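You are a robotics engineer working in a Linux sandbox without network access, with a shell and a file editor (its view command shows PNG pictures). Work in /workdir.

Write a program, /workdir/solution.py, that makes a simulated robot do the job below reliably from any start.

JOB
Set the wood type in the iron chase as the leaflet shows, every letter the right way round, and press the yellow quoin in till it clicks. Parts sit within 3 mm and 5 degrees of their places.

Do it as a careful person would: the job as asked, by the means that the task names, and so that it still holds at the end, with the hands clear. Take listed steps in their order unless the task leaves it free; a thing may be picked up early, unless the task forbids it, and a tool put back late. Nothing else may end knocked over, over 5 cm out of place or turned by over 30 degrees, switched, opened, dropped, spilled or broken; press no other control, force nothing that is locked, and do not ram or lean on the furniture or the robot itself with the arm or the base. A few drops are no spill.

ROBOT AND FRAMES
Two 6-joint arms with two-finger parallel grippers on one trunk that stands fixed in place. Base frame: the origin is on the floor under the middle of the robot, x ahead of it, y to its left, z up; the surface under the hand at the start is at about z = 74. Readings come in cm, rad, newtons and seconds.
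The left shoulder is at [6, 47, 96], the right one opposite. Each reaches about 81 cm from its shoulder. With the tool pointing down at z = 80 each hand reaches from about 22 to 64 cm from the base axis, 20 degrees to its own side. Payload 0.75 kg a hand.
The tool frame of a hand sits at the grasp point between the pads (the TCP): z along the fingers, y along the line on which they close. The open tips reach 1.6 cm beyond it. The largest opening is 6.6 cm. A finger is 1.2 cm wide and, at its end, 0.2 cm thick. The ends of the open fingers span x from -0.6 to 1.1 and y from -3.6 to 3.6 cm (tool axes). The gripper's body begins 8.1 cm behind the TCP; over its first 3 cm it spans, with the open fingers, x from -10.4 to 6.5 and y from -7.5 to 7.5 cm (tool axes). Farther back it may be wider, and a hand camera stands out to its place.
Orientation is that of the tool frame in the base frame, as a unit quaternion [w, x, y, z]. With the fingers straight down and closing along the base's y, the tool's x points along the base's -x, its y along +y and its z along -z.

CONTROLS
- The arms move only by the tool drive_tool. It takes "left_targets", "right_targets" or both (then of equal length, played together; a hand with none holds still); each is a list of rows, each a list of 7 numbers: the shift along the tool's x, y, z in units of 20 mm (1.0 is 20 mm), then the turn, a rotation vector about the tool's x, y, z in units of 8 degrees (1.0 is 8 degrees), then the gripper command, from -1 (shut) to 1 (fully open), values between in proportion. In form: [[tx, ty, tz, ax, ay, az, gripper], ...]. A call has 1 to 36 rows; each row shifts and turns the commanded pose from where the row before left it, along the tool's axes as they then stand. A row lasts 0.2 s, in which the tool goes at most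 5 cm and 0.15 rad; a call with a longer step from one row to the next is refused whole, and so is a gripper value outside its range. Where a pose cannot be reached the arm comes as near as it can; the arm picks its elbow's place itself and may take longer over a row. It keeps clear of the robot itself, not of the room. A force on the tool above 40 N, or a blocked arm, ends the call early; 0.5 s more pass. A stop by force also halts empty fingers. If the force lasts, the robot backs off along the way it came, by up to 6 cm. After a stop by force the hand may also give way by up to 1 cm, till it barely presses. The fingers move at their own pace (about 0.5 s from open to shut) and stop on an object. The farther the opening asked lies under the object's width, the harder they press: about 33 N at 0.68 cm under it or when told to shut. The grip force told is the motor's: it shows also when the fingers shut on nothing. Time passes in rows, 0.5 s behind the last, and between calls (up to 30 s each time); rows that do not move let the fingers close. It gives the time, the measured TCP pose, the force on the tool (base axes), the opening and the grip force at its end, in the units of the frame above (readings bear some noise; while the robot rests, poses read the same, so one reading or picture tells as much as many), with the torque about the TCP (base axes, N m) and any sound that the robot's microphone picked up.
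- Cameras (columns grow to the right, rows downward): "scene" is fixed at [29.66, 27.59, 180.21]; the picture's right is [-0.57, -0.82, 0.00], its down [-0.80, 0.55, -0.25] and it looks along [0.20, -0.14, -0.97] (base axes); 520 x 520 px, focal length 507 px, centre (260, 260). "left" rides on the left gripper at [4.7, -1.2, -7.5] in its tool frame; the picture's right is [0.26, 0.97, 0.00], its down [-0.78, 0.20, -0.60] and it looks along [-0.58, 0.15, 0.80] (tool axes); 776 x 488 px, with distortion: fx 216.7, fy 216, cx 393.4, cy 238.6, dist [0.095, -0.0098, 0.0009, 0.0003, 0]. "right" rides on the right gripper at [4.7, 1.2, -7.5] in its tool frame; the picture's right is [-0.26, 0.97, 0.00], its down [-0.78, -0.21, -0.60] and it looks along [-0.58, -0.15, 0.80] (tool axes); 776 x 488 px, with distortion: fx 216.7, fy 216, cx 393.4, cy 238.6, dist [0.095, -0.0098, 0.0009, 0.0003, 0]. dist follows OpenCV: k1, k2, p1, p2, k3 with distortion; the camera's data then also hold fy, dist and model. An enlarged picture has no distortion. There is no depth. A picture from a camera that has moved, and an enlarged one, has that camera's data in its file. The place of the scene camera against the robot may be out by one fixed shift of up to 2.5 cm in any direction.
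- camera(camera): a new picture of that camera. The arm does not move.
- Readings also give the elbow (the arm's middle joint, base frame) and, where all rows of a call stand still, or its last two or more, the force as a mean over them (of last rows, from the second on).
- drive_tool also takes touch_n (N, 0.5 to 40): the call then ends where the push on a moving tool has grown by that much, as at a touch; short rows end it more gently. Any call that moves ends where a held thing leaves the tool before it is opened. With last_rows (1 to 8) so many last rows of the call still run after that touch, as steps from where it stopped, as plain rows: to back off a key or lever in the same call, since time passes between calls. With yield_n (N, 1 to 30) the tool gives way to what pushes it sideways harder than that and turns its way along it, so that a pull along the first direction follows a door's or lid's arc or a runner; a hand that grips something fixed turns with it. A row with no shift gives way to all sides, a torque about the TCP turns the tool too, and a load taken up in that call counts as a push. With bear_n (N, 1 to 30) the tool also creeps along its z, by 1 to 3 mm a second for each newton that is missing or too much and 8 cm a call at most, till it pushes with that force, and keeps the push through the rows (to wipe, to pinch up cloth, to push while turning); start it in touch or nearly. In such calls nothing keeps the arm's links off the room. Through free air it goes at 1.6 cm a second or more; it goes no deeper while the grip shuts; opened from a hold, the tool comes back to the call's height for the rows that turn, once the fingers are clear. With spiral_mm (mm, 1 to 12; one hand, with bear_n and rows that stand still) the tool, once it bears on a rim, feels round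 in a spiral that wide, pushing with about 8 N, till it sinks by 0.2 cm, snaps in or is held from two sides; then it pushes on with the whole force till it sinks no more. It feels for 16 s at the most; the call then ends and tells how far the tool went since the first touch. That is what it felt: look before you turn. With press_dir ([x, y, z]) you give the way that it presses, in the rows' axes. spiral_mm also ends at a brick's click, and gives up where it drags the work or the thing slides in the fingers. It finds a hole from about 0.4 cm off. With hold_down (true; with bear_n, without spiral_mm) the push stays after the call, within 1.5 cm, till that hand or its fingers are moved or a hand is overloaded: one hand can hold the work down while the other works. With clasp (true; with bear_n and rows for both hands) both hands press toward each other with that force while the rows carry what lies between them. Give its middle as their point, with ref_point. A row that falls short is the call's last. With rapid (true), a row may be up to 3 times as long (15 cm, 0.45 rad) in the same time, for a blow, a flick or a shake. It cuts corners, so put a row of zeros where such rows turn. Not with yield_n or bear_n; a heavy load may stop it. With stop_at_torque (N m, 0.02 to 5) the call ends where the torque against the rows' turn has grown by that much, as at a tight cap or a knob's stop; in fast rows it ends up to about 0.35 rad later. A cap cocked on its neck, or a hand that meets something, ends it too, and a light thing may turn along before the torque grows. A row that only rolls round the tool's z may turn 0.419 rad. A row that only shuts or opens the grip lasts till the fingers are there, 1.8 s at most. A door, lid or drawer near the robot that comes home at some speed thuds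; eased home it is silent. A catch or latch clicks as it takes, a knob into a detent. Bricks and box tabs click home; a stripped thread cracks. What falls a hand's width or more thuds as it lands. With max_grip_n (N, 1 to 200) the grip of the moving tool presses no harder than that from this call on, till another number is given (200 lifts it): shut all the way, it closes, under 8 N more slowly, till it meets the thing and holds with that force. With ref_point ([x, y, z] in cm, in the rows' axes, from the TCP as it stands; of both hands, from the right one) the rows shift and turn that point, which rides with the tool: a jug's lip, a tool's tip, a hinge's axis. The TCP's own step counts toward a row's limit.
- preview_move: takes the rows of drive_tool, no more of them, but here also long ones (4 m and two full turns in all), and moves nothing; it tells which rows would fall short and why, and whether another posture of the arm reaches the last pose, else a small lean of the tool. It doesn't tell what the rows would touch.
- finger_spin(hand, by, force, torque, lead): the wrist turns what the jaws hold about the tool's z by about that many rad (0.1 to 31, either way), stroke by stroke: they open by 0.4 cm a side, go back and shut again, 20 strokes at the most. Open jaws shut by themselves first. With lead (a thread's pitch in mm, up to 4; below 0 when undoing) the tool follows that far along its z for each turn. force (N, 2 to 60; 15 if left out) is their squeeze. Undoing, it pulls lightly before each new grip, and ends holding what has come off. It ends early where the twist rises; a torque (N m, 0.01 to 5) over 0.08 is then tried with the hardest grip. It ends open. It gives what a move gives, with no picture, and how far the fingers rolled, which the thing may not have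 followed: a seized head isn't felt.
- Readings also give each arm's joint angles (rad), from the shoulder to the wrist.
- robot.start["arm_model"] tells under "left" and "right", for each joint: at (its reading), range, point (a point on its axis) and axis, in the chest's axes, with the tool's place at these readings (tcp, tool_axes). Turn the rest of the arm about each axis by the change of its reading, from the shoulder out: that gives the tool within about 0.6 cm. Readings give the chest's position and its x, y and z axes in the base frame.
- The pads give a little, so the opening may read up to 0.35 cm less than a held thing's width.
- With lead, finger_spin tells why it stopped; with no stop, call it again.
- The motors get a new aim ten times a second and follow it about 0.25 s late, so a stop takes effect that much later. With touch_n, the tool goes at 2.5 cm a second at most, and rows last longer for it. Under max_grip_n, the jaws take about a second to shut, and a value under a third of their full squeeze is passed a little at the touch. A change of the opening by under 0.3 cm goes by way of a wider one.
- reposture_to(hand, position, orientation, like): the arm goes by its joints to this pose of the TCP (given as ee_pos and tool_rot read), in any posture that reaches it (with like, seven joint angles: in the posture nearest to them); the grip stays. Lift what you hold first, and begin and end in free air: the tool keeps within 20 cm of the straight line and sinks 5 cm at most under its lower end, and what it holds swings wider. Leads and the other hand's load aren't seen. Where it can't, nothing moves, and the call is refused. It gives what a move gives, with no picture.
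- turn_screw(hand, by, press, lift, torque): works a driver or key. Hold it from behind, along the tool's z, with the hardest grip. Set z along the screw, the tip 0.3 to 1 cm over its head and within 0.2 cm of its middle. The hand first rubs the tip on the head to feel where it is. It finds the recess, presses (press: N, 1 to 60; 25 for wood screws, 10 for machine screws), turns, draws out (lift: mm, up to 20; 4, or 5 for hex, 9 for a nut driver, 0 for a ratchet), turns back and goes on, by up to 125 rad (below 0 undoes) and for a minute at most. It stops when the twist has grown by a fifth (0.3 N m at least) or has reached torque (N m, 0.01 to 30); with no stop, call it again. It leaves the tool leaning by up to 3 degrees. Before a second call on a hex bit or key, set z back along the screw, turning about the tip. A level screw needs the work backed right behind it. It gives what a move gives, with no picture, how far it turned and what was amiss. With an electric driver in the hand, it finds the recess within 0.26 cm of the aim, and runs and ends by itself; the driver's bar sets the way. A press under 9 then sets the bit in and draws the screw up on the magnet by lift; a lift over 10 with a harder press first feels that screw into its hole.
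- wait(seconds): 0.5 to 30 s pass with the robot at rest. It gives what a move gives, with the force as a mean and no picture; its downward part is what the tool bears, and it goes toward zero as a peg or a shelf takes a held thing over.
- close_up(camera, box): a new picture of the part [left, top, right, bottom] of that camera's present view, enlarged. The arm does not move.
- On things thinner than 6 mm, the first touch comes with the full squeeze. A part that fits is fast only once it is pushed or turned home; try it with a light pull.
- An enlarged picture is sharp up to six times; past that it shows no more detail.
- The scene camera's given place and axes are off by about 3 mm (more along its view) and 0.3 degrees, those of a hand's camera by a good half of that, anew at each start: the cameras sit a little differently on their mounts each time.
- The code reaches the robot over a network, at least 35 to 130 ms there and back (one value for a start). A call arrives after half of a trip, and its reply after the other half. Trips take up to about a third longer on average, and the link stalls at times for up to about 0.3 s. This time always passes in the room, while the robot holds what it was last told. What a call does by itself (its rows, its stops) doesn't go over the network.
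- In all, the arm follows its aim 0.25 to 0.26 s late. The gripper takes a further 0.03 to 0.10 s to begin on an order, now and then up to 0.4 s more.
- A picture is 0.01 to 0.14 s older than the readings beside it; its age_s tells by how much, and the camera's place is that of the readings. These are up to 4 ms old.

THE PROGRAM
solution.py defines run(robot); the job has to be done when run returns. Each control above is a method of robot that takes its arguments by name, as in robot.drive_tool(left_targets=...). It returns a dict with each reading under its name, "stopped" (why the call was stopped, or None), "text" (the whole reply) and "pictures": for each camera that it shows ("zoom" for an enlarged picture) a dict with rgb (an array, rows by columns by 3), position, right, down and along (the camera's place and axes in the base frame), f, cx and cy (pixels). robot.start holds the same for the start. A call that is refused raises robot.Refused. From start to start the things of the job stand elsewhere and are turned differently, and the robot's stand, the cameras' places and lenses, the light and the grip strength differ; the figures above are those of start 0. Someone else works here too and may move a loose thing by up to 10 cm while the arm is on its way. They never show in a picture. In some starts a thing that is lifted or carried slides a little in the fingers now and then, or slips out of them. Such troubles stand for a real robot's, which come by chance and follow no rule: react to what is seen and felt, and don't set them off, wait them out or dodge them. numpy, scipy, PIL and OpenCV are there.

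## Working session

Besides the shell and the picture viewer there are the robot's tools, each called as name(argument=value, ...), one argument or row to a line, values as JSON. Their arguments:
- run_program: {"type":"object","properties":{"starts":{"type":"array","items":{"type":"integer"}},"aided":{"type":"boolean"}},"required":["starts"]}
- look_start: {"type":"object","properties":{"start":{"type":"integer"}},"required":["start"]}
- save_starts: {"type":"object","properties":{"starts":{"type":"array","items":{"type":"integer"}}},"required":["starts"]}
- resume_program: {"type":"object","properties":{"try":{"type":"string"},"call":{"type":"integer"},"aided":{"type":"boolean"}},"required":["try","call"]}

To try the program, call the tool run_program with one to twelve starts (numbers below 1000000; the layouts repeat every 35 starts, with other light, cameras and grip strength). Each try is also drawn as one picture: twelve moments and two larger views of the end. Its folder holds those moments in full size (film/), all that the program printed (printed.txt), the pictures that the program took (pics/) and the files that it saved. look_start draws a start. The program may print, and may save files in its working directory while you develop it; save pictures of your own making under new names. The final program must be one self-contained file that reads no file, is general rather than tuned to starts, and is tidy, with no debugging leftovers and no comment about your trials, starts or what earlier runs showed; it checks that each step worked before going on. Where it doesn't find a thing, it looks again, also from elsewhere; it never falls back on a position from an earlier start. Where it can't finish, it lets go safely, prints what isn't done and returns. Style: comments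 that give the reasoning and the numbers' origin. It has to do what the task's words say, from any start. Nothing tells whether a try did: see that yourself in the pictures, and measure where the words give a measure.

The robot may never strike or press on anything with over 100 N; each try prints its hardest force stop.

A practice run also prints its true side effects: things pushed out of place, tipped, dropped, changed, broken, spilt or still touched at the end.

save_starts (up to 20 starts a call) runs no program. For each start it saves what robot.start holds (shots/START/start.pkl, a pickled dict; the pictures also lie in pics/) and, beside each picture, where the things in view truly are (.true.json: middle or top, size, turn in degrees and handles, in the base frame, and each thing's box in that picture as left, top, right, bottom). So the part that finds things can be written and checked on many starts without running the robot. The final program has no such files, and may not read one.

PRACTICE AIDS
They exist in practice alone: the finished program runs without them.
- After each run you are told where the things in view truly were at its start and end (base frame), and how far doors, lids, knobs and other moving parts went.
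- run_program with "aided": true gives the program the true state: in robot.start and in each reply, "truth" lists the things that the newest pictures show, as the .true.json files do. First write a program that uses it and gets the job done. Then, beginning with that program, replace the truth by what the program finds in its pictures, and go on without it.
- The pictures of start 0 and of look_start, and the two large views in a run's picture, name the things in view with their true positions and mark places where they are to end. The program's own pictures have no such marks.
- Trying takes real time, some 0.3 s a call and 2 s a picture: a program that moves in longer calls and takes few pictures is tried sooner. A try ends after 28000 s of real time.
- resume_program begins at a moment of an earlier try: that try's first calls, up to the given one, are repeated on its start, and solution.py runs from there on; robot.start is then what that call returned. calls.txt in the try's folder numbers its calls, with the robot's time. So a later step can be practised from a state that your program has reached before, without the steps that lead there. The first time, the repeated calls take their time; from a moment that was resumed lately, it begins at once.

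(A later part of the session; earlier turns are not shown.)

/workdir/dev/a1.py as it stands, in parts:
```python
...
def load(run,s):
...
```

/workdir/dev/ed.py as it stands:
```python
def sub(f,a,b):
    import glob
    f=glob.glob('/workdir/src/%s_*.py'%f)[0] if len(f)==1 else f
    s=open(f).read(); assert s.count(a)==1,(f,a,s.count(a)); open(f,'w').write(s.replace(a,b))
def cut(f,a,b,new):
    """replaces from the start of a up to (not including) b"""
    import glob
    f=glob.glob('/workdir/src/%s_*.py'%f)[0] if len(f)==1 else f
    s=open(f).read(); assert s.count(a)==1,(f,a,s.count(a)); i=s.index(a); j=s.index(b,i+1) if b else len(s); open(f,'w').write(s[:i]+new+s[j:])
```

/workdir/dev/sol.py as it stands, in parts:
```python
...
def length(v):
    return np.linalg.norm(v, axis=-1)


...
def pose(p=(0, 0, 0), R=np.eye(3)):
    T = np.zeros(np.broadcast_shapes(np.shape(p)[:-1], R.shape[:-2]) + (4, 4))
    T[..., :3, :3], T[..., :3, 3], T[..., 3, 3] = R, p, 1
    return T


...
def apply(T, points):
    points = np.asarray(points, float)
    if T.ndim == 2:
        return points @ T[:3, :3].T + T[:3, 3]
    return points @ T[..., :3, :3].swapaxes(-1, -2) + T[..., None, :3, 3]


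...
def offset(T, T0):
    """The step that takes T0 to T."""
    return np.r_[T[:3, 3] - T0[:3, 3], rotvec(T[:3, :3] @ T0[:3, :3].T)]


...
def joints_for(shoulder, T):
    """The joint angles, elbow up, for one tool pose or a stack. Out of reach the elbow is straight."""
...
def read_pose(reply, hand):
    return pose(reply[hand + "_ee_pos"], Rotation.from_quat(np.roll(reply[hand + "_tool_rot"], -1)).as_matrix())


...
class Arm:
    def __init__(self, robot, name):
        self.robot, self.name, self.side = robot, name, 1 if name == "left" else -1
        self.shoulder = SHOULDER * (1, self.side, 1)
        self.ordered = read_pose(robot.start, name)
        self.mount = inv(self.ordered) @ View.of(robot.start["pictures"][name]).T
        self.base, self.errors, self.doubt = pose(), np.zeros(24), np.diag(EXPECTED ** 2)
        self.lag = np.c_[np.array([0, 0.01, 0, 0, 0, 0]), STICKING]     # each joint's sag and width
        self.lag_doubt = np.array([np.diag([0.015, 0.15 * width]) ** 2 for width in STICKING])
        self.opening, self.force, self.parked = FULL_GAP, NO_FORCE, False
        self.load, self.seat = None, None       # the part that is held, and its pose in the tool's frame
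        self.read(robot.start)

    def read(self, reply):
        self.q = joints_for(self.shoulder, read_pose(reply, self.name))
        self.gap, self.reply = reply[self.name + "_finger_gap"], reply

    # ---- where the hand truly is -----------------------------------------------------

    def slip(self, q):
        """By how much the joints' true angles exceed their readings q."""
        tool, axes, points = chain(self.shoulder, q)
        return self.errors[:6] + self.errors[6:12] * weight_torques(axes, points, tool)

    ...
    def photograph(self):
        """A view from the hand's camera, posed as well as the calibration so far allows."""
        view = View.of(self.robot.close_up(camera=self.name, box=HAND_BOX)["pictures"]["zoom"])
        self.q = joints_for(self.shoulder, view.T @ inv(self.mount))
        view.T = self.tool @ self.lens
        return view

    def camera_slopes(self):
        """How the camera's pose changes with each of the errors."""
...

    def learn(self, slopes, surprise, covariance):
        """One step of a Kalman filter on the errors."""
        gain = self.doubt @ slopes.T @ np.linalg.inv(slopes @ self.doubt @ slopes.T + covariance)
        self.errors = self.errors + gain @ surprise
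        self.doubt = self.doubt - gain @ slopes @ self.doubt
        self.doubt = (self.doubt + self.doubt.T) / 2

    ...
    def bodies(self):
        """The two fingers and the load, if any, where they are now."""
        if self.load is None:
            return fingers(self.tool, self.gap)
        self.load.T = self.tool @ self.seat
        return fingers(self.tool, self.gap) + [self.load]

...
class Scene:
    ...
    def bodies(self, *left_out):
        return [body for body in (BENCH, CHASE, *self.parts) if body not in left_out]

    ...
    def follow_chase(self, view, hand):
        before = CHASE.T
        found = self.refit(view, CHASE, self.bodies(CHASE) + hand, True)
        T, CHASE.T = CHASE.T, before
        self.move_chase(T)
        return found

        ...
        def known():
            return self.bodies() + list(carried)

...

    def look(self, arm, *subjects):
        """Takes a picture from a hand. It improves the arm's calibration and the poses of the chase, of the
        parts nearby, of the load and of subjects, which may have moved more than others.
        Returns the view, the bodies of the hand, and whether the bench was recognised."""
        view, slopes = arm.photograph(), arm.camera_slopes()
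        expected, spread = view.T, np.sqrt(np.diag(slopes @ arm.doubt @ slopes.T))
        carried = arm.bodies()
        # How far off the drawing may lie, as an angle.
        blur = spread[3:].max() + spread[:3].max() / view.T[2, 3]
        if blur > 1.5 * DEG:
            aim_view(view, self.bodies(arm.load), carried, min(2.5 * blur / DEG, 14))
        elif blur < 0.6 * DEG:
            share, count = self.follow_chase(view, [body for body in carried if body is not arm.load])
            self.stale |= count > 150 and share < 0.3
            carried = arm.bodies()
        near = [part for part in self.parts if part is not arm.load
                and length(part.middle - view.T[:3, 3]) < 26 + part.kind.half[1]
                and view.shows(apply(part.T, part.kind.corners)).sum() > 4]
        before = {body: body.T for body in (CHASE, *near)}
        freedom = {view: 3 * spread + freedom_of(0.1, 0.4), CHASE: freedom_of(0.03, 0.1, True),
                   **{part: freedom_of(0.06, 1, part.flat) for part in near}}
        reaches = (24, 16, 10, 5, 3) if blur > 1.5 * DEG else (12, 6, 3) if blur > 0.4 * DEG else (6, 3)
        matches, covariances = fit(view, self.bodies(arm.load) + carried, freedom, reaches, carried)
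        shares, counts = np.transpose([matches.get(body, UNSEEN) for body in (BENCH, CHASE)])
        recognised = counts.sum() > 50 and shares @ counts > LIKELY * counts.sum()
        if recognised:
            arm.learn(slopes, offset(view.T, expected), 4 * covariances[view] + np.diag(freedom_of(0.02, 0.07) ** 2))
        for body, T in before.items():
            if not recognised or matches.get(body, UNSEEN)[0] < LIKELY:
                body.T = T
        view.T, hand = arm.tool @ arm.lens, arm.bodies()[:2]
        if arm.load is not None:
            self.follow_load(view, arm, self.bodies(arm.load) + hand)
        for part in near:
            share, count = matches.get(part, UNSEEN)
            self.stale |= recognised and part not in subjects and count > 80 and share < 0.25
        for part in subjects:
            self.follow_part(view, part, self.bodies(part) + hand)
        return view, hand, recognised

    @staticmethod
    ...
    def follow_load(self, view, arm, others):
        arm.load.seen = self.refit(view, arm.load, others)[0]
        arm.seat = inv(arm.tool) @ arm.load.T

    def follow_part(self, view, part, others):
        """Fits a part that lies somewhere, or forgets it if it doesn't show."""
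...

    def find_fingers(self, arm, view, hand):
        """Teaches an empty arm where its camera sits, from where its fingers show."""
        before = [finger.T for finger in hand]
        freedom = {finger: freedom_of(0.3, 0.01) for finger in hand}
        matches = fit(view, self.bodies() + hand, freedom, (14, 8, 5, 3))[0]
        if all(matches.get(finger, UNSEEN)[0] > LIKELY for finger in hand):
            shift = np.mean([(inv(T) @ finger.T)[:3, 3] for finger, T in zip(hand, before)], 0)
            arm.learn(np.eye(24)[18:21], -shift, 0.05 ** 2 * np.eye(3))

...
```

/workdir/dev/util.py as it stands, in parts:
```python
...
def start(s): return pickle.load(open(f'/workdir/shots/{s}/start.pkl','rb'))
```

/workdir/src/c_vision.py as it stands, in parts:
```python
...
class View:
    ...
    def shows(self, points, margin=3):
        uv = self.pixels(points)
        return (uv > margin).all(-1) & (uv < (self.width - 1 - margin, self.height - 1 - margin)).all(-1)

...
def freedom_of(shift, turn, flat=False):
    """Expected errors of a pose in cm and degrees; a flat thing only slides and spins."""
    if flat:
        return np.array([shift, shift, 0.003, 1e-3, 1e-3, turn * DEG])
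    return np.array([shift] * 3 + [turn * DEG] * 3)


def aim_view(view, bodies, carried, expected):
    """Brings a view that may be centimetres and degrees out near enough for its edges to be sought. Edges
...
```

```bash
cd /workdir; cat src/i_*.py
```

```text
# ======================================================================================
# The job. Each round looks for the first place of the leaflet that isn't filled as it
# should be and does one thing about it, so whatever goes wrong is made good in turn.
# ======================================================================================

class Stuck(Exception):
    """The job can't be finished."""


class Job:
    def __init__(self, robot):
        self.scene, self.arms = Scene(robot), [Arm(robot, "left"), Arm(robot, "right")]
        self.side, self.order, self.locked = 1, [], False

    # ---- getting about ---------------------------------------------------------------

    def room(self):
        """The height at which a hand passes over everything, and the leaflet."""
        held = [arm.load for arm in self.arms]
        tops = [apply(part.T, part.kind.corners)[:, 2].max() for part in self.scene.parts if part not in held]
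        return max(tops + [BED_Z + BLOCK_HEIGHT]) + 1.3, self.scene.leaflet

    def relief(self, *left_out):
        return Relief([part for part in self.scene.parts if part not in left_out], self.scene.leaflet)

    def hover(self, arm, T):
        """Brings an arm above the tool pose T, with the other one out of the way."""
        for other in self.arms:
            if other is not arm:
                other.park(*self.room())
        arm.unpark()
        arm.travel(arm.raised(T, self.room()[0]), *self.room())

    def rise(self, arm):
        arm.slide(arm.raised(arm.tool, self.room()[0]), stride=0.8)

    def lower(self, arm, T, point):
        """Comes down on the tool pose T, stopping on the way to make up for the joints' sticking.
        Returns how far a point of the tool ends from where it should."""
        def miss(goal):
            return apply(arm.tool, point) - apply(goal, point)

        above = shifted(T, EZ * max(miss(T)[2], 0))
        if length(miss(above)) > 0.25:
            arm.slide(above)
        arm.slide(T, stride=0.5)
        for _ in range(2):
            if length(miss(T)) > 0.2 and miss(T)[2] < 0.6:
                arm.slide(T)
        return miss(T)

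    # ---- getting ready ---------------------------------------------------------------

    def prepare(self):
        for arm in self.arms:
            arm.anchor()
            arm.park()
        base = self.scene.find_chase()
        base = self.scene.find_chase() if base is None else base
        if base is None:
            raise Stuck("the chase wasn't found")
        # Rows are packed away from the nearer shoulder: the hand then leans over the empty part of a row,
        # and the last block, which is the hardest, is the easiest to reach.
        self.side = 1 if base[1, 3] > 0 else -1
        self.order = sorted(PLACES, key=lambda place: (place.step, -self.side * place.in_chase[1, 3]))
        self.scene.survey()
        for arm in self.arms[::-self.side][::-1]:
            arm.base = base
            self.calibrate(arm)
            base = arm.stand

    def calibrate(self, arm):
        """Looks at the chase and the mat from changing postures, each lower than the last as trust grows."""
        relief, good = self.relief(), 0
        for k in range(14):
            toward = unit((apply(arm.stand, arm.shoulder) * (1, 1, 0)))
            spot = (0, 8, 3, 20, -3, 12)[k % 6] * toward + EZ * max(11 - 3 * good, 6)
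            lean, heading = (20, 35, 30, 10, 40, 15)[k % 6] * DEG, (90, -90, 180, 0, -90, 90)[k % 6] * arm.side * DEG
            tools = np.array([pose(spot + nearer * toward, rot(np.cross(EZ, toward) * lean) @ rot(EZ * (heading + turn)) @ DOWN)
                              for nearer in range(0, 30, 2) for turn in (0, 0.6, -0.6)])
            usable = crowding(shifted(tools, -2.5 * EZ), FULL_GAP, relief, posture(arm, tools)) < 1.5
            if usable.any():
                self.hover(arm, tools[usable.argmax()])
                view, hand, recognised = self.scene.look(arm)
                if recognised:
                    self.scene.find_fingers(arm, view, hand)
                    good += 1
            if good == 6:
                return
        if good < 3:
            raise Stuck(f"the {arm.name} hand's camera doesn't recognise the chase")

    # ---- taking and putting ----------------------------------------------------------

    def take(self, route):
        """Picks up the route's part. Returns the arm, and whether it holds the part squarely."""
        part, arm = route.part, None
        for _ in range(4):
            cost, best, hold, width = route.grasp()
            if not np.isfinite(cost):
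                raise Setback(f"no grasp is left on {part.kind.name}")
            T = part.T @ hold
            if best is arm and arm.is_over(T):
                break
            arm = best
            arm.opening = min(width + 2, FULL_GAP)
            self.hover(arm, T)
            self.scene.look(arm, part)
            if part not in self.scene.parts:
                raise Setback(f"{part.kind.name} isn't where it was")
            route.relief = self.relief(part)
        else:
            raise Setback(f"{part.kind.name} doesn't keep its place")
        gaps = np.minimum(width + 2 * np.array([1.0, 0.75, SPARE]), FULL_GAP)
        gap = gaps[np.argmin(crowding(np.array([T] * 3), gaps, route.relief, np.array([0, 0.5, 1.0])))]
        if gap < arm.opening:
            arm.grip(gap)
        part.failed.append(hold)
        miss = self.lower(arm, T, TIP)
        if miss[2] > 0.35 or length(miss) > 0.6:
            raise Setback(f"the fingers didn't get down beside {part.kind.name}")
        arm.grip(0)
        if arm.gap < 0.6:
            raise Setback(f"the fingers closed on nothing at {part.kind.name}")
        arm.load, arm.seat = part, self.seat_of(arm, part)
        part.flat = False
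        self.rise(arm)
        self.scene.look(arm)
        part.failed.pop()
        return arm

    @staticmethod
    def seat_of(arm, part):
        """Where the closing fingers have brought a part: between them, and square to them if the gap says so."""
        seat, (middle, half) = inv(arm.tool) @ part.T, part.kind.boxes[-1 if part.kind.name == "quoin" else 0]
        seat = shifted(seat, -apply(seat, middle)[1] * EY)
        axis = np.abs(seat[1, :3]).argmax()
        if arm.gap < 2 * half[axis] + 0.15:
            seat = turned(seat, turn_between(seat[:3, axis] * np.sign(seat[1, axis]), EY), TIP)
        return seat

    def put(self, route, arm, place):
        """Puts the arm's load at its place or, failing that, somewhere from which it can get there."""
        part, way, tries = arm.load, None, 0
        for _ in range(9):
            route.relief = self.relief(part)
            route.berth = place and Berth(place, self.side, route.relief)
            square = np.abs(arm.seat[1, :3]).max() > np.cos(6 * DEG)
            seen, way = way is not None, route.way_down(arm, square and part.seen > DOUBTFUL and tries < 3)
            if way is None:
                raise Setback(f"there is nowhere to put {part.kind.name}")
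            T = way[0][0] @ inv(arm.seat)
            if not seen or not arm.is_over(T):
                self.hover(arm, T)
            elif self.go_in(arm, way):
                return self.let_go(arm)
            else:
                tries += 1
                self.rise(arm)
            self.scene.look(arm)
        raise Setback(f"{part.kind.name} can't be put down")

    def go_in(self, arm, way):
        """Takes the load along a way. Returns False if it has landed on something."""
        middle = arm.seat[:3, 3]
        for k, (T, force) in enumerate(way):
            goal = T @ inv(arm.seat)
            if k == 0:
                self.lower(arm, goal, middle)
            else:
                arm.slide(goal, stride=0.25, force=force, free=False)
            miss = apply(arm.tool, middle) - T[:3, 3]
            if abs(miss[2]) > 0.25:
                arm.slide(goal, stride=0.25, force=force - EZ * (miss[2] > 0), free=False)
                miss = apply(arm.tool, middle) - T[:3, 3]
            if miss[2] > 0.45:
                return False
        return True

    def let_go(self, arm):
        part = arm.load
        if arm.force.any():
            # Relaxed first, or the soft wrist would spring forward as the fingers open.
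            arm.follow([arm.q], force=0.2 * arm.force, free=False)
        part.T = arm.tool @ arm.seat
        part.T = turned(part.T, tilt_of(part.T), part.middle)
        part.T = shifted(part.T, EZ * (ground(*part.middle[:2]) - apply(part.T, part.kind.corners)[:, 2].min()))
        arm.load = None
        arm.grip(arm.gap + PAD_GIVE + 2 * SPARE)
        self.rise(arm)
        self.scene.look(arm, part)

    def carry(self, route, place=None):
        self.put(route, self.take(route), place)

    # ---- pushing ---------------------------------------------------------------------

    def push(self, part, target, way, at, force):
        """Pushes a part along way to its target pose with the closed fingertips, which meet it at
        the distance at from its middle. Returns False if there is no room for them."""
        across, outline = np.cross(EZ, way), hand_points(0)
        corners = apply(target, SIGNS * part.kind.half)
        face, top = (corners @ way).min(), corners[:, 2].max()
        run = face - (apply(part.T, SIGNS * part.kind.half) @ way).min() + 0.45
        turns = np.array([rot(rot(EZ * heading * DEG) @ EY * lean * DEG) @ rot(EZ * roll * DEG) @ DOWN
                          for heading in range(0, 360, 30) for lean in (12, 24, 36, 46) for roll in range(0, 360, 30)])
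        best, with_part, without = (np.inf,), self.relief(), self.relief(part)
        for height in BED_Z + np.array([0.35, 0.8, 1.35]):
            points = apply(pose(R=turns), outline)
            rise = height - points[:, :10, 2].min(1)
            # The foremost point that is lower than the part's top is the one that meets it.
            lead = points[np.arange(len(turns)), np.where(points[..., 2] + rise[:, None] < top, points @ way, -np.inf).argmax(1)]
            ends = pose(np.outer(face - lead @ way, way) + np.outer(target[:3, 3] @ across + at - lead @ across, across)
                        + np.outer(rise, EZ), turns)
            starts, extra = shifted(ends, -run * way), np.where(height > top - 0.5, np.inf, lead[:, 2] + rise)
            for arm in self.arms:
                costs = crowding(starts, 0, with_part, crowding(ends, 0, without, posture(arm, shifted(ends, 0.3 * way)) + extra))
                k = costs.argmin()
                best = min(best, (costs[k] + arm.parked, arm, starts[k], ends[k]), key=lambda option: option[0])
        if not np.isfinite(best[0]):
            return False
        _, arm, start, end = best
        arm.opening = 0
        self.hover(arm, start)
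        if self.lower(arm, start, TIP)[2] < 0.4:
            arm.slide(end, stride=0.3, free=False)
            arm.slide(end, force=force * way, free=False)
            arm.slide(shifted(end, -0.35 * way), free=False)
            part.T = shifted(turned(part.T, offset(target, part.T)[3:], part.middle), way * ((target[:3, 3] - part.middle) @ way))
        arm.opening = 2.0
        self.rise(arm)
        self.scene.look(arm, part)
        return True

    # ---- the leaflet's steps ---------------------------------------------------------

    @staticmethod
    def misplacement(part, place):
        """The step from a place to a part, of those turns of it that look alike."""
        steps = [offset(inv(CHASE.T) @ part.T @ pose(R=like), place.in_chase) for like in part.kind.likes]
        return min(steps, key=lambda step: length(step[3:]))

    def is_docked(self, part, place):
        """Whether a part lies on the bed, the right way round, at its place or short of it."""
        if part.kind is not place.kind:
            return False
        step = self.misplacement(part, place)
        return (-3.2 < step[0] < 0.5 and abs(step[1]) < 0.8 and step[2] < 0.45
                and length(step[3:5]) < 8 * DEG and abs(step[5]) < 15 * DEG)

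    def advance(self):
        """Does the next thing that is to be done. Returns False if there is none."""
        if self.scene.stale:
            self.survey()
        loose = list(self.scene.parts)
        for place in self.order:
            part = next((part for part in loose if self.is_docked(part, place)), None)
            if part is None:
                self.fill(place, loose)
                return True
            loose.remove(part)
            step = self.misplacement(part, place)
            lag = -step[0] + abs(step[5]) * part.kind.half[1]
            if lag > 0.25 + 0.03 * place.step and part.pushes < 3 and part.kind.name != "quoin":
                part.pushes += 1
                target = CHASE.T @ shifted(moved(inv(CHASE.T) @ part.T, -step), step[1] * EY)
                if self.push(part, target, CHASE.T[:3, 0], np.clip(12 * step[5], -0.5, 0.5) * part.kind.half[1], 1.7):
                    return True
        if not self.locked:
            self.lock(part)
            return True
        return False

    def fill(self, place, loose):
        inside = [part for part in loose if beyond_opening(apply(part.T, part.kind.corners)).min() < 0.5]
        candidates = [part for part in loose if part.kind is place.kind]
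        if not candidates:
            self.survey(thorough=True)
            return
        part = min(candidates, key=lambda part: (part not in inside, length(part.middle)))
        for other in inside:
            if other is not part:
                return self.fetch(other, None, loose)
        self.fetch(part, place, loose)

    def fetch(self, part, place, loose):
        """Takes a part to a place, or out of the way; first a neighbour, if that is what hinders it."""
        def route_without(*others):
            relief = self.relief(part, *others)
            return Route(self.arms, part, relief, place and Berth(place, self.side, relief))

        part.pushes, route = 0, route_without()
        if np.isfinite(route.grasp()[0]):
            return self.carry(route, place)
        others = sorted((other for other in loose if other is not part), key=lambda other: other.distance(part.middle))
        for n in range(1, 4):
            if np.isfinite(route_without(*others[:n]).grasp()[0]):
                return self.fetch(others[n - 1], None, others)
        raise Stuck(f"no grasp was found for {part.kind.name}")

    def lock(self, quoin):
        """Presses the quoin's knob straight down with the closed fingertips, harder and harder till it clicks."""
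        turns = np.array([rot(rot(EZ * heading * DEG) @ EY * lean * DEG) @ rot(EZ * roll * DEG) @ DOWN
                          for heading in range(0, 360, 30) for lean in (0, 8, 16) for roll in range(0, 360, 30)])

        def tools():
            return pose(apply(quoin.T, EZ * (quoin.kind.half[2] + KNOB[2])), turns) @ pose(-TIP)

        relief = self.relief(quoin)
        costs = np.array([crowding(tools(), 0, relief, posture(arm, tools())) + 0.3 * arm.parked for arm in self.arms])
        which, k = np.unravel_index((costs + np.abs(turns[:, :, 1] @ quoin.T[:3, 1])).argmin(), costs.shape)
        arm = self.arms[which]
        arm.opening = 4.0
        self.hover(arm, tools()[k])
        self.scene.look(arm, quoin)
        if quoin not in self.scene.parts:
            raise Setback("the quoin isn't where it was")
        arm.grip(0)
        self.lower(arm, tools()[k], TIP)
        for force in (4, 8, 12, 16, 20, 25, 30):
            arm.follow([arm.joints(tools()[k])] * 3, force=-force * EZ, free=False)
            if "click" in arm.reply["text"]:
                self.locked = True
                break
        arm.follow([arm.q] * 3, free=False)
        self.rise(arm)
        arm.grip(4.0)
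        self.scene.look(arm, quoin)
        if not self.locked:
            raise Stuck("the quoin didn't click")

    def survey(self, thorough=False):
        for arm in self.arms:
            arm.park(*self.room())
        self.scene.survey()

    def recover(self):
        """After a setback: lifts the hand clear, and takes stock."""
        for arm in self.arms:
            if not arm.parked:
                if arm.load is not None and arm.gap > 0.6:
                    self.put_down_anywhere(arm)
                arm.load = None
                self.rise(arm)
                arm.anchor()
        self.scene.stale = True

    def put_down_anywhere(self, arm):
        self.let_go(arm)


def run(robot):
    job = Job(robot)
    try:
        job.prepare()
        for _ in range(150):
            try:
                if not job.advance():
                    break
            except Setback:
                job.recover()
    except Stuck as reason:
        print("Not done:", reason)
    job.survey()
```

```bash
cd /workdir; grep -h " look " runs/024*/log.txt | awk '{print $6,$7}' | tr '\n' ';' | cut -c1-2200; echo; grep -h -B3 -A8 SOUND runs/024*/log.txt | head -30 | cut -c1-170; python3 -c "
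import pickle; s=pickle.load(open('shots/0/start.pkl','rb')); print(s.keys())"; tail -5 runs/024*/calls.txt | cut -c1-250; ls runs/024*; cat dev/du.py
```

```text
0.59/230 0.35/846;0.57/253 0.62/677;0.56/385 0.59/620;0.66/361 0.56/341;0.56/108 0.59/413;0.66/176 0.35/325;0.51/63 0.48/633;0.71/320 0.67/546;0.58/334 0.52/293;0.23/108 0.35/428;0.49/166 0.99/382;0.34/90 0.40/714;0.07/233 0.51/812;0.08/237 0.24/743;0.67/453 0.96/617;0.50/400 0.83/362;0.62/217 0.85/245;0.65/105 0.81/562;0.61/314 0.98/614;0.48/346 0.84/296;0.91/118 0.00/0;0.92/136 0.00/0;0.15/203 0.69/383;0.34/206 0.51/283;0.24/203 0.20/235;0.32/145 0.14/209;0.39/123 0.75/299;0.72/139 0.69/377;0.24/104 0.00/0;0.30/132 0.00/0;0.87/68 0.77/528;0.78/99 0.87/550;0.93/141 0.51/143;1.00/40 0.75/187;1.00/34 0.78/195;1.00/36 0.78/208;0.97/34 0.79/149;0.97/40 0.82/192;0.94/36 0.77/201;1.00/27 0.79/189;1.00/36 0.79/183;1.00/39 0.82/220;0.85/120 0.83/175;0.74/111 0.62/694;0.91/65 0.95/565;0.28/147 0.84/440;0.22/195 0.79/471;0.26/167 0.81/524;0.24/182 0.82/487;0.33/169 0.82/518;0.29/142 0.83/523;0.17/80 0.81/502;0.61/122 0.81/670;0.49/149 0.83/507;0.66/169 0.87/174;0.62/154 0.79/333;0.86/118 0.43/651;0.56/178 0.52/144;0.22/241 0.00/3;0.57/178 0.43/147;0.12/261 0.00/4;0.54/185 0.47/146;0.23/248 0.00/5;0.60/176 0.53/149;0.19/237 0.00/5;0.54/180 0.44/161;0.15/250 0.00/4;0.55/182 0.47/138;0.20/243 0.00/4;0.57/185 0.54/146;0.11/256 0.00/5;0.53/187 0.50/161;0.11/249 0.00/5;0.60/178 0.47/156;0.21/255 0.00/5;0.54/190 0.48/162;0.17/254 0.00/5;0.57/187 0.48/155;0.17/236 0.00/5;0.63/189 0.46/160;0.02/179 0.03/182;0.00/204 0.75/163;0.06/163 0.29/326;0.04/155 0.42/316;0.01/136 0.38/310;0.03/126 0.31/306;0.05/147 0.40/375;0.88/113 0.62/599;0.63/122 0.86/545;0.49/273 0.66/313;0.03/213 0.62/263;0.68/148 0.92/759;0.68/146 0.91/744;0.82/185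 0.88/493;0.84/112 0.89/466;0.59/244 0.89/202;0.53/222 0.83/146;0.78/142 0.87/387;0.72/135 0.96/322;0.71/129 0.89/367;0.81/134 0.96/316;0.88/263 0.40/119;0.92/248 0.47/135;0.60/126 0.88/430;0.49/97 0.94/345;0.64/177 0.78/600;0.65/272 0.82/712;0.63/229 0.91/278;0.70/228 0.82/211;0.71/248 0.92/194;0.56/116 0.83/691;0.88/129 0.59/462;0.71/132 0.65/435;0.75/151 0.72/420;0.72/130 0.63/422;0.70/269 0.92/348;0.70/266 0.93/343;0.73/214 0.84/295;0.75/307 0.83/295;0.71/290 0.81/430;0.68/242 0.94/362;0.62/200 0.97/377;0.67/185 0.95/415;0.69/226 0.93/369;0.70/191 0.75/

 834 look 96 l ok 0.93/195 0.98/117 ch [ 0.21 -0.03  0.12] corr 0.00 0.01 qu(-6.68 0.05 0.85 y-180.0 t0.0) 0.92
 835   grip 0.00 gap 0.00
 836   lower l lean 0 elbow 1.03 [ 0.02 -0.01  0.09]
 838 SOUND heard: snap
 838   press [-0. -0. -4.] [-6.72  0.04  2.41] [-3.9, 4.4, 8.6]
 840   press [-0. -0. -8.] [-6.71  0.05  2.41] [1.4, -3.7, 16.4]
 842   press [ -0.  -0. -12.] [-6.69  0.07  2.39] [0.7, -1.5, 32.2]
 844 !! Setback stopped in row 4 (left hand): the force on the tool passed its limit at 40 N (the readings are from after the stop); the commanded pose is now the measure
 844 > recover  #465
 852 survey 19 missing [] st:99/93 st:97/78 qu:92/61 M:86/76 A:80/79 Y:84/86 N:93/92 R:80/76 R:82/88 G:95/84 E:83/71 T:92/86 H:73/80 *:94/81 *:94/88 D:86/72 R:92/76 I:96/
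 852   poses st(-1.55 -0.15 0.87 y180.0 t0.1) st(3.65 -0.25 0.82 y-0.1 t0.3~) qu(-6.71 -0.03 0.85 y179.9 t0.0) M(6.22 -6.23 1.31 y-0.3 t0.3) A(1.09 -3.20 1.30 y-0.2 t0.1)
 852 > lock  #472
--
1193   grasp cost 2.0 l w 3.2 tip [0.   0.   1.16] lean 37
1196   lower l lean 37 elbow 1.41 [0.04 0.04 0.13]
1198   grip 0.00 gap 3.08
1201 SOUND heard: pop
1202   seat [-0.09  0.08  0.18] [ 1.18  3.09 -0.47] y 0.08
1202 look 113 l ok 0.69/179 0.88/341 ch [-0.1   0.14 -1.12] corr 0.00 0.01 qu(-6.83 0.51 3.31 y179.9 t3.5~) 0.98
1202 > put None #738
1202   way True 1 [-16.     0.     0.67] [-16.     0.     0.67]
1209   seat [0.04 0.05 0.01] [ 0.45 -0.43  0.16] y 0.13
1209 look 114 l ok 0.86/298 1.00/41 ch [-0.01  0.17 -1.06] corr 0.01 0.01 qu(-15.95 0.17 4.53 y29.3 t0.5~) 0.86
1209   way True 1 [-16.     0.     0.67] [-16.     0.     0.67]
1211   lower l lean 40 elbow 1.34 [ 0.01 -0.05 -0.06]
dict_keys(['stopped', 'text', 'time', 'left_ee_pos', 'left_tool_rot', 'left_wrist_force', 'left_ft_torque', 'left_finger_gap', 'left_grasp_force', 'left_joint angles', 'left_elbow', 'right_ee_pos', 'right_tool_rot', 'right_wrist_force', 'right_ft_torque', 'right_finger_gap', 'right_grasp_force', 'right_joint angles', 'right_elbow', 'chest position', 'chest axes', 'pictures', 'arm_model'])
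runs/024_start26:
calls.txt
film
film.png
joints.txt
log.txt
moves.pkl
ov
pics
printed.txt
solution.py
st

runs/024_start33:
calls.txt
film
film.png
joints.txt
log.txt
moves.pkl
ov
pics
printed.txt
solution.py
st
import sys; sys.path.insert(0,'/workdir/dev')
from sol import *
from util import loadpic, montage, start
import glob, json, pickle, time
from PIL import Image
np.set_printoptions(precision=2,suppress=True,linewidth=200)
def overlay(v,bodies,zoom=1,edges=True):
    big=View(cv2.resize(v.rgb,None,fx=zoom,fy=zoom),v.f*zoom,(v.centre+.5)*zoom-.5,v.T) if zoom!=1 else v
    d=Drawing(big,bodies); im=np.clip(big.rgb,0,255).astype(np.uint8); c=d.colour.astype(int)+20*d.owner.astype(int)
    e=(c!=np.roll(c,1,0))|(c!=np.roll(c,1,1)); im[e]=(im[e]*0.4+np.array([0,150,150])).astype(np.uint8)
    return im
def truth(s): return json.load(open(f'/workdir/shots/{s%35}/pics/000_scene.true.json'))['things']tail: option used in invalid context -- 5
```

```bash
cd /workdir/dev; cat > e1.py <<'EOF'
from ed import *
cut('g','    def look(self, arm, *subjects):','    @staticmethod\n    def refit','''    def look(self, arm, *subjects):
        """Takes a picture from a hand. It improves the arm's calibration and the poses of the load, of the
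        things nearby and of subjects, which may have moved more than the others.
        Returns the view and whether the bench was recognised."""
        view, rough = arm.photograph(), arm.blur() > 1.5 * DEG
        recognised, chase_shows = self.align(view, arm, subjects, rough)
        if chase_shows and not recognised and not rough:
            # Either the chase has been pushed, or the arm isn't where it is thought to be.
            pushed = self.follow_chase(view, arm.bodies()[:2])[0] > SURE
            recognised = self.align(view, arm, subjects + (CHASE,), not pushed)[0]
        hand = arm.bodies()[:2]
        if recognised and CHASE in subjects:
            self.follow_chase(view, hand)
        if arm.load is not None:
            self.follow_load(view, arm, self.bodies(arm.load) + hand)
        for part in subjects:
            if part is not CHASE:
                self.follow_part(view, part, self.bodies(part) + hand)
        return view, recognised

    def align(self, view, arm, subjects, rough):
        """Fits a hand's view together with the things in it, and teaches the arm where it truly is.
        Returns whether the bench was recognised, and whether much of the chase should show."""
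        expected, carried = view.T, arm.bodies()
        spread = 3 * arm.camera_spread() + freedom_of(0.1, 0.4)
        if rough:
            spread = freedom_of(2, 4.5) * (1, 1, 0.5, 1, 1, 1)
            aim_view(view, self.bodies(arm.load), carried, spread)
        near = [part for part in self.parts if part is not arm.load
                and length(part.middle - view.T[:3, 3]) < 26 + part.kind.half[1]
                and view.shows(apply(part.T, part.kind.corners)).sum() > 4]
        before = {body: body.T for body in (CHASE, *near)}
        play = 0.15 if CHASE in subjects else 0.03
        freedom = {view: spread, CHASE: freedom_of(play, 3 * play, True),
                   **{part: freedom_of(0.06, 1, part.flat) for part in near}}
        reaches = (12, 6, 3) if rough or CHASE in subjects or arm.blur() > 0.4 * DEG else (6, 3)
        matches, covariances = fit(view, self.bodies(arm.load) + carried, freedom, reaches, carried)
        shares, counts = np.transpose([matches.get(body, UNSEEN) for body in (BENCH, CHASE)])
        # A wide search may settle on the edges of shadows, so it has to match better.
        recognised = counts.sum() > 50 and shares @ counts > LIKELY * counts.sum()
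        recognised &= not rough or counts[1] > 100 and shares[1] > SURE
        if recognised:
            arm.see(offset(view.T, expected), 4 * covariances[view] + np.diag(freedom_of(0.02, 0.07) ** 2))
        for body, T in before.items():
            share, count = matches.get(body, UNSEEN)
            self.stale |= recognised and body not in subjects and count > 80 and share < 0.25
            if not recognised or share < LIKELY:
                body.T = T
        view.T = arm.tool @ arm.lens
        return recognised, counts[1] > 150

''')
cut('g','    def find_fingers',None,'''    def find_fingers(self, arm, view):
        """Teaches an empty arm where its camera sits, from where its fingers show."""
        hand = arm.bodies()
        before = [finger.T for finger in hand]
        freedom = {finger: freedom_of(0.3, 0.01) for finger in hand}
        matches = fit(view, self.bodies() + hand, freedom, (14, 8, 5, 3))[0]
        if all(matches.get(finger, UNSEEN)[0] > LIKELY for finger in hand):
            shift = np.mean([(inv(T) @ finger.T)[:3, 3] for finger, T in zip(hand, before)], 0)
            arm.learn(np.eye(24)[18:21], -shift, 0.05 ** 2 * np.eye(3))
''')
sub('f','''    def learn(self, slopes, surprise, covariance):''','''    def camera_spread(self):
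        """The expected error of the camera's pose, as a step."""
        slopes = self.camera_slopes()
        return np.sqrt(np.diag(slopes @ self.doubt @ slopes.T))

    def blur(self):
        """By about what angle a drawing of the camera's view may be out, for things 20 cm away."""
        spread = self.camera_spread()
        return spread[3:].max() + spread[:3].max() / 20

    def see(self, surprise, covariance):
        """Learns from the step by which the camera was seen to be off."""
        if length(surprise[3:]) > 6 * self.blur() + DEG:
            self.doubt[:6, :6] += np.diag(EXPECTED[:6] ** 2) / 4      # the joints' zeros were trusted too far
        self.learn(self.camera_slopes(), surprise, covariance)

    def learn(self, slopes, surprise, covariance):''')
sub('f','''        self.base, self.errors, self.doubt = pose(), np.zeros(24), np.diag(EXPECTED ** 2)
''','''        self.base = self.errors = self.doubt = None
        self.start_afresh(pose())
''')
sub('f','''    def read(self, reply):
        self.q = joints_for(self.shoulder, read_pose(reply, self.name))
        self.gap, self.reply = reply[self.name + "_finger_gap"], reply
''','''    def read(self, reply):
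        self.q = joints_for(self.shoulder, read_pose(reply, self.name))
        self.gap, self.reply = reply[self.name + "_finger_gap"], reply
        self.clicked |= any(line.startswith("heard") and ("snap" in line or "click" in line)
                            for line in reply["text"].splitlines())
''')
sub('f','''        self.load, self.seat = None, None       # the part that is held, and its pose in the tool's frame
''','''        self.load, self.seat = None, None       # the part that is held, and its pose in the tool's frame
        self.taken_at, self.clicked = None, False
''')
sub('f','''    def slip(self, q):''','''    def start_afresh(self, base):
        """Forgets the calibration. base is the pose of the robot in the world, as far as it is known."""
        self.base, self.errors, self.doubt = base, np.zeros(24), np.diag(EXPECTED ** 2)

    def slip(self, q):''')
EOF
python3 e1.py; cd /workdir; grep -n "heard" -r runs/024_start33/calls.txt | head -3 | cut -c1-300; sed -n 1,3p runs/024_start33/calls.txt | cut -c1-200; python3 -c "
import pickle; s=pickle.load(open('shots/0/start.pkl','rb')); print(s['text'][:1500])"; cat dev/fake.py | head -60
```

```text
1 2.7 s reposture_to
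2 6.2 s drive_tool
3 7.1 s reposture_to
time: 0.0
left_ee_pos: [31.12, 16.96, 108.6]
left_tool_rot: [-0.008, 0.0, 1.0, 0.009]
left_wrist_force: [-0.4, 0.2, -0.5]
left_ft_torque: [-0.02, 0.0, -0.01]
left_finger_gap: 6.6
left_grasp_force: 0.0
left_joint angles: [0.874, 0.133, 0.0, 1.318, 0.0, 1.716, 0.873]
left_elbow: [12.35, 39.35, 124.97]
right_ee_pos: [32.91, -12.73, 101.17]
right_tool_rot: [-0.005, -0.002, 1.0, -0.008]
right_wrist_force: [-0.1, -0.1, -0.4]
right_ft_torque: [0.03, -0.02, 0.0]
right_finger_gap: 6.62
right_grasp_force: 0.0
right_joint angles: [0.906, 0.281, 0.0, 1.358, 0.0, 1.522, 0.902]
right_elbow: [14.66, -35.98, 123.18]
chest position: [0.02, -0.0, 95.99]
chest axes: [[1.0, 0.0, 0.0], [0.0, 1.0, 0.0], [0.0, 0.0, 1.0]]
from hooks import *
class Fake:
    """replays scene pictures of a run: zooms are pieced together from the recorded ones"""
    def __init__(s,d,lo=0,hi=None,which=-1):
        sc=[f for f in sorted(glob.glob(d+'/pics/*scene.png')) if hi is None or int(f.split('/')[-1][:3])<=hi]
        s.plain=loadpic(sc[which]); s.n=0
        s.tiles=[q for f in sorted(glob.glob(d+'/pics/*zoom.png')) if lo<=int(f.split('/')[-1][:3])<=(hi or 9999) for q in [loadpic(f)] if q['position'][2]>140]
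        s.tiles.sort(key=lambda q:q['f'])
    def camera(s,camera): return {'pictures':{'scene':s.plain}}
    def close_up(s,camera,box):
        s.n+=1; k=520/(box[2]-box[0]); P=dict(s.plain); P['f']=s.plain['f']*k; P['cx']=(s.plain['cx']-box[0])*k; P['cy']=(s.plain['cy']-box[1])*k
        v=View.of(P); rays=np.dstack([*np.meshgrid((np.arange(520)-v.centre[0])/v.f,(np.arange(520)-v.centre[1])/v.f),np.ones((520,520))]); W=apply(v.T,rays*100)
        out=None
        for q in [s.plain]+s.tiles:
            u=View.of(q); im=sample(u.rgb,u.pixels(W)); out=im if out is None else np.where(u.shows(W,0)[...,None],im,out)
        P['rgb']=np.uint8(np.clip(out,0,255)); return {'pictures':{'zoom':P}}
if __name__=='__main__':
    for d in sys.argv[1:]:
        R=Fake(d); S=Scene(R); S.find_chase(); log0=[]
        S.survey(); print(R.n)
```

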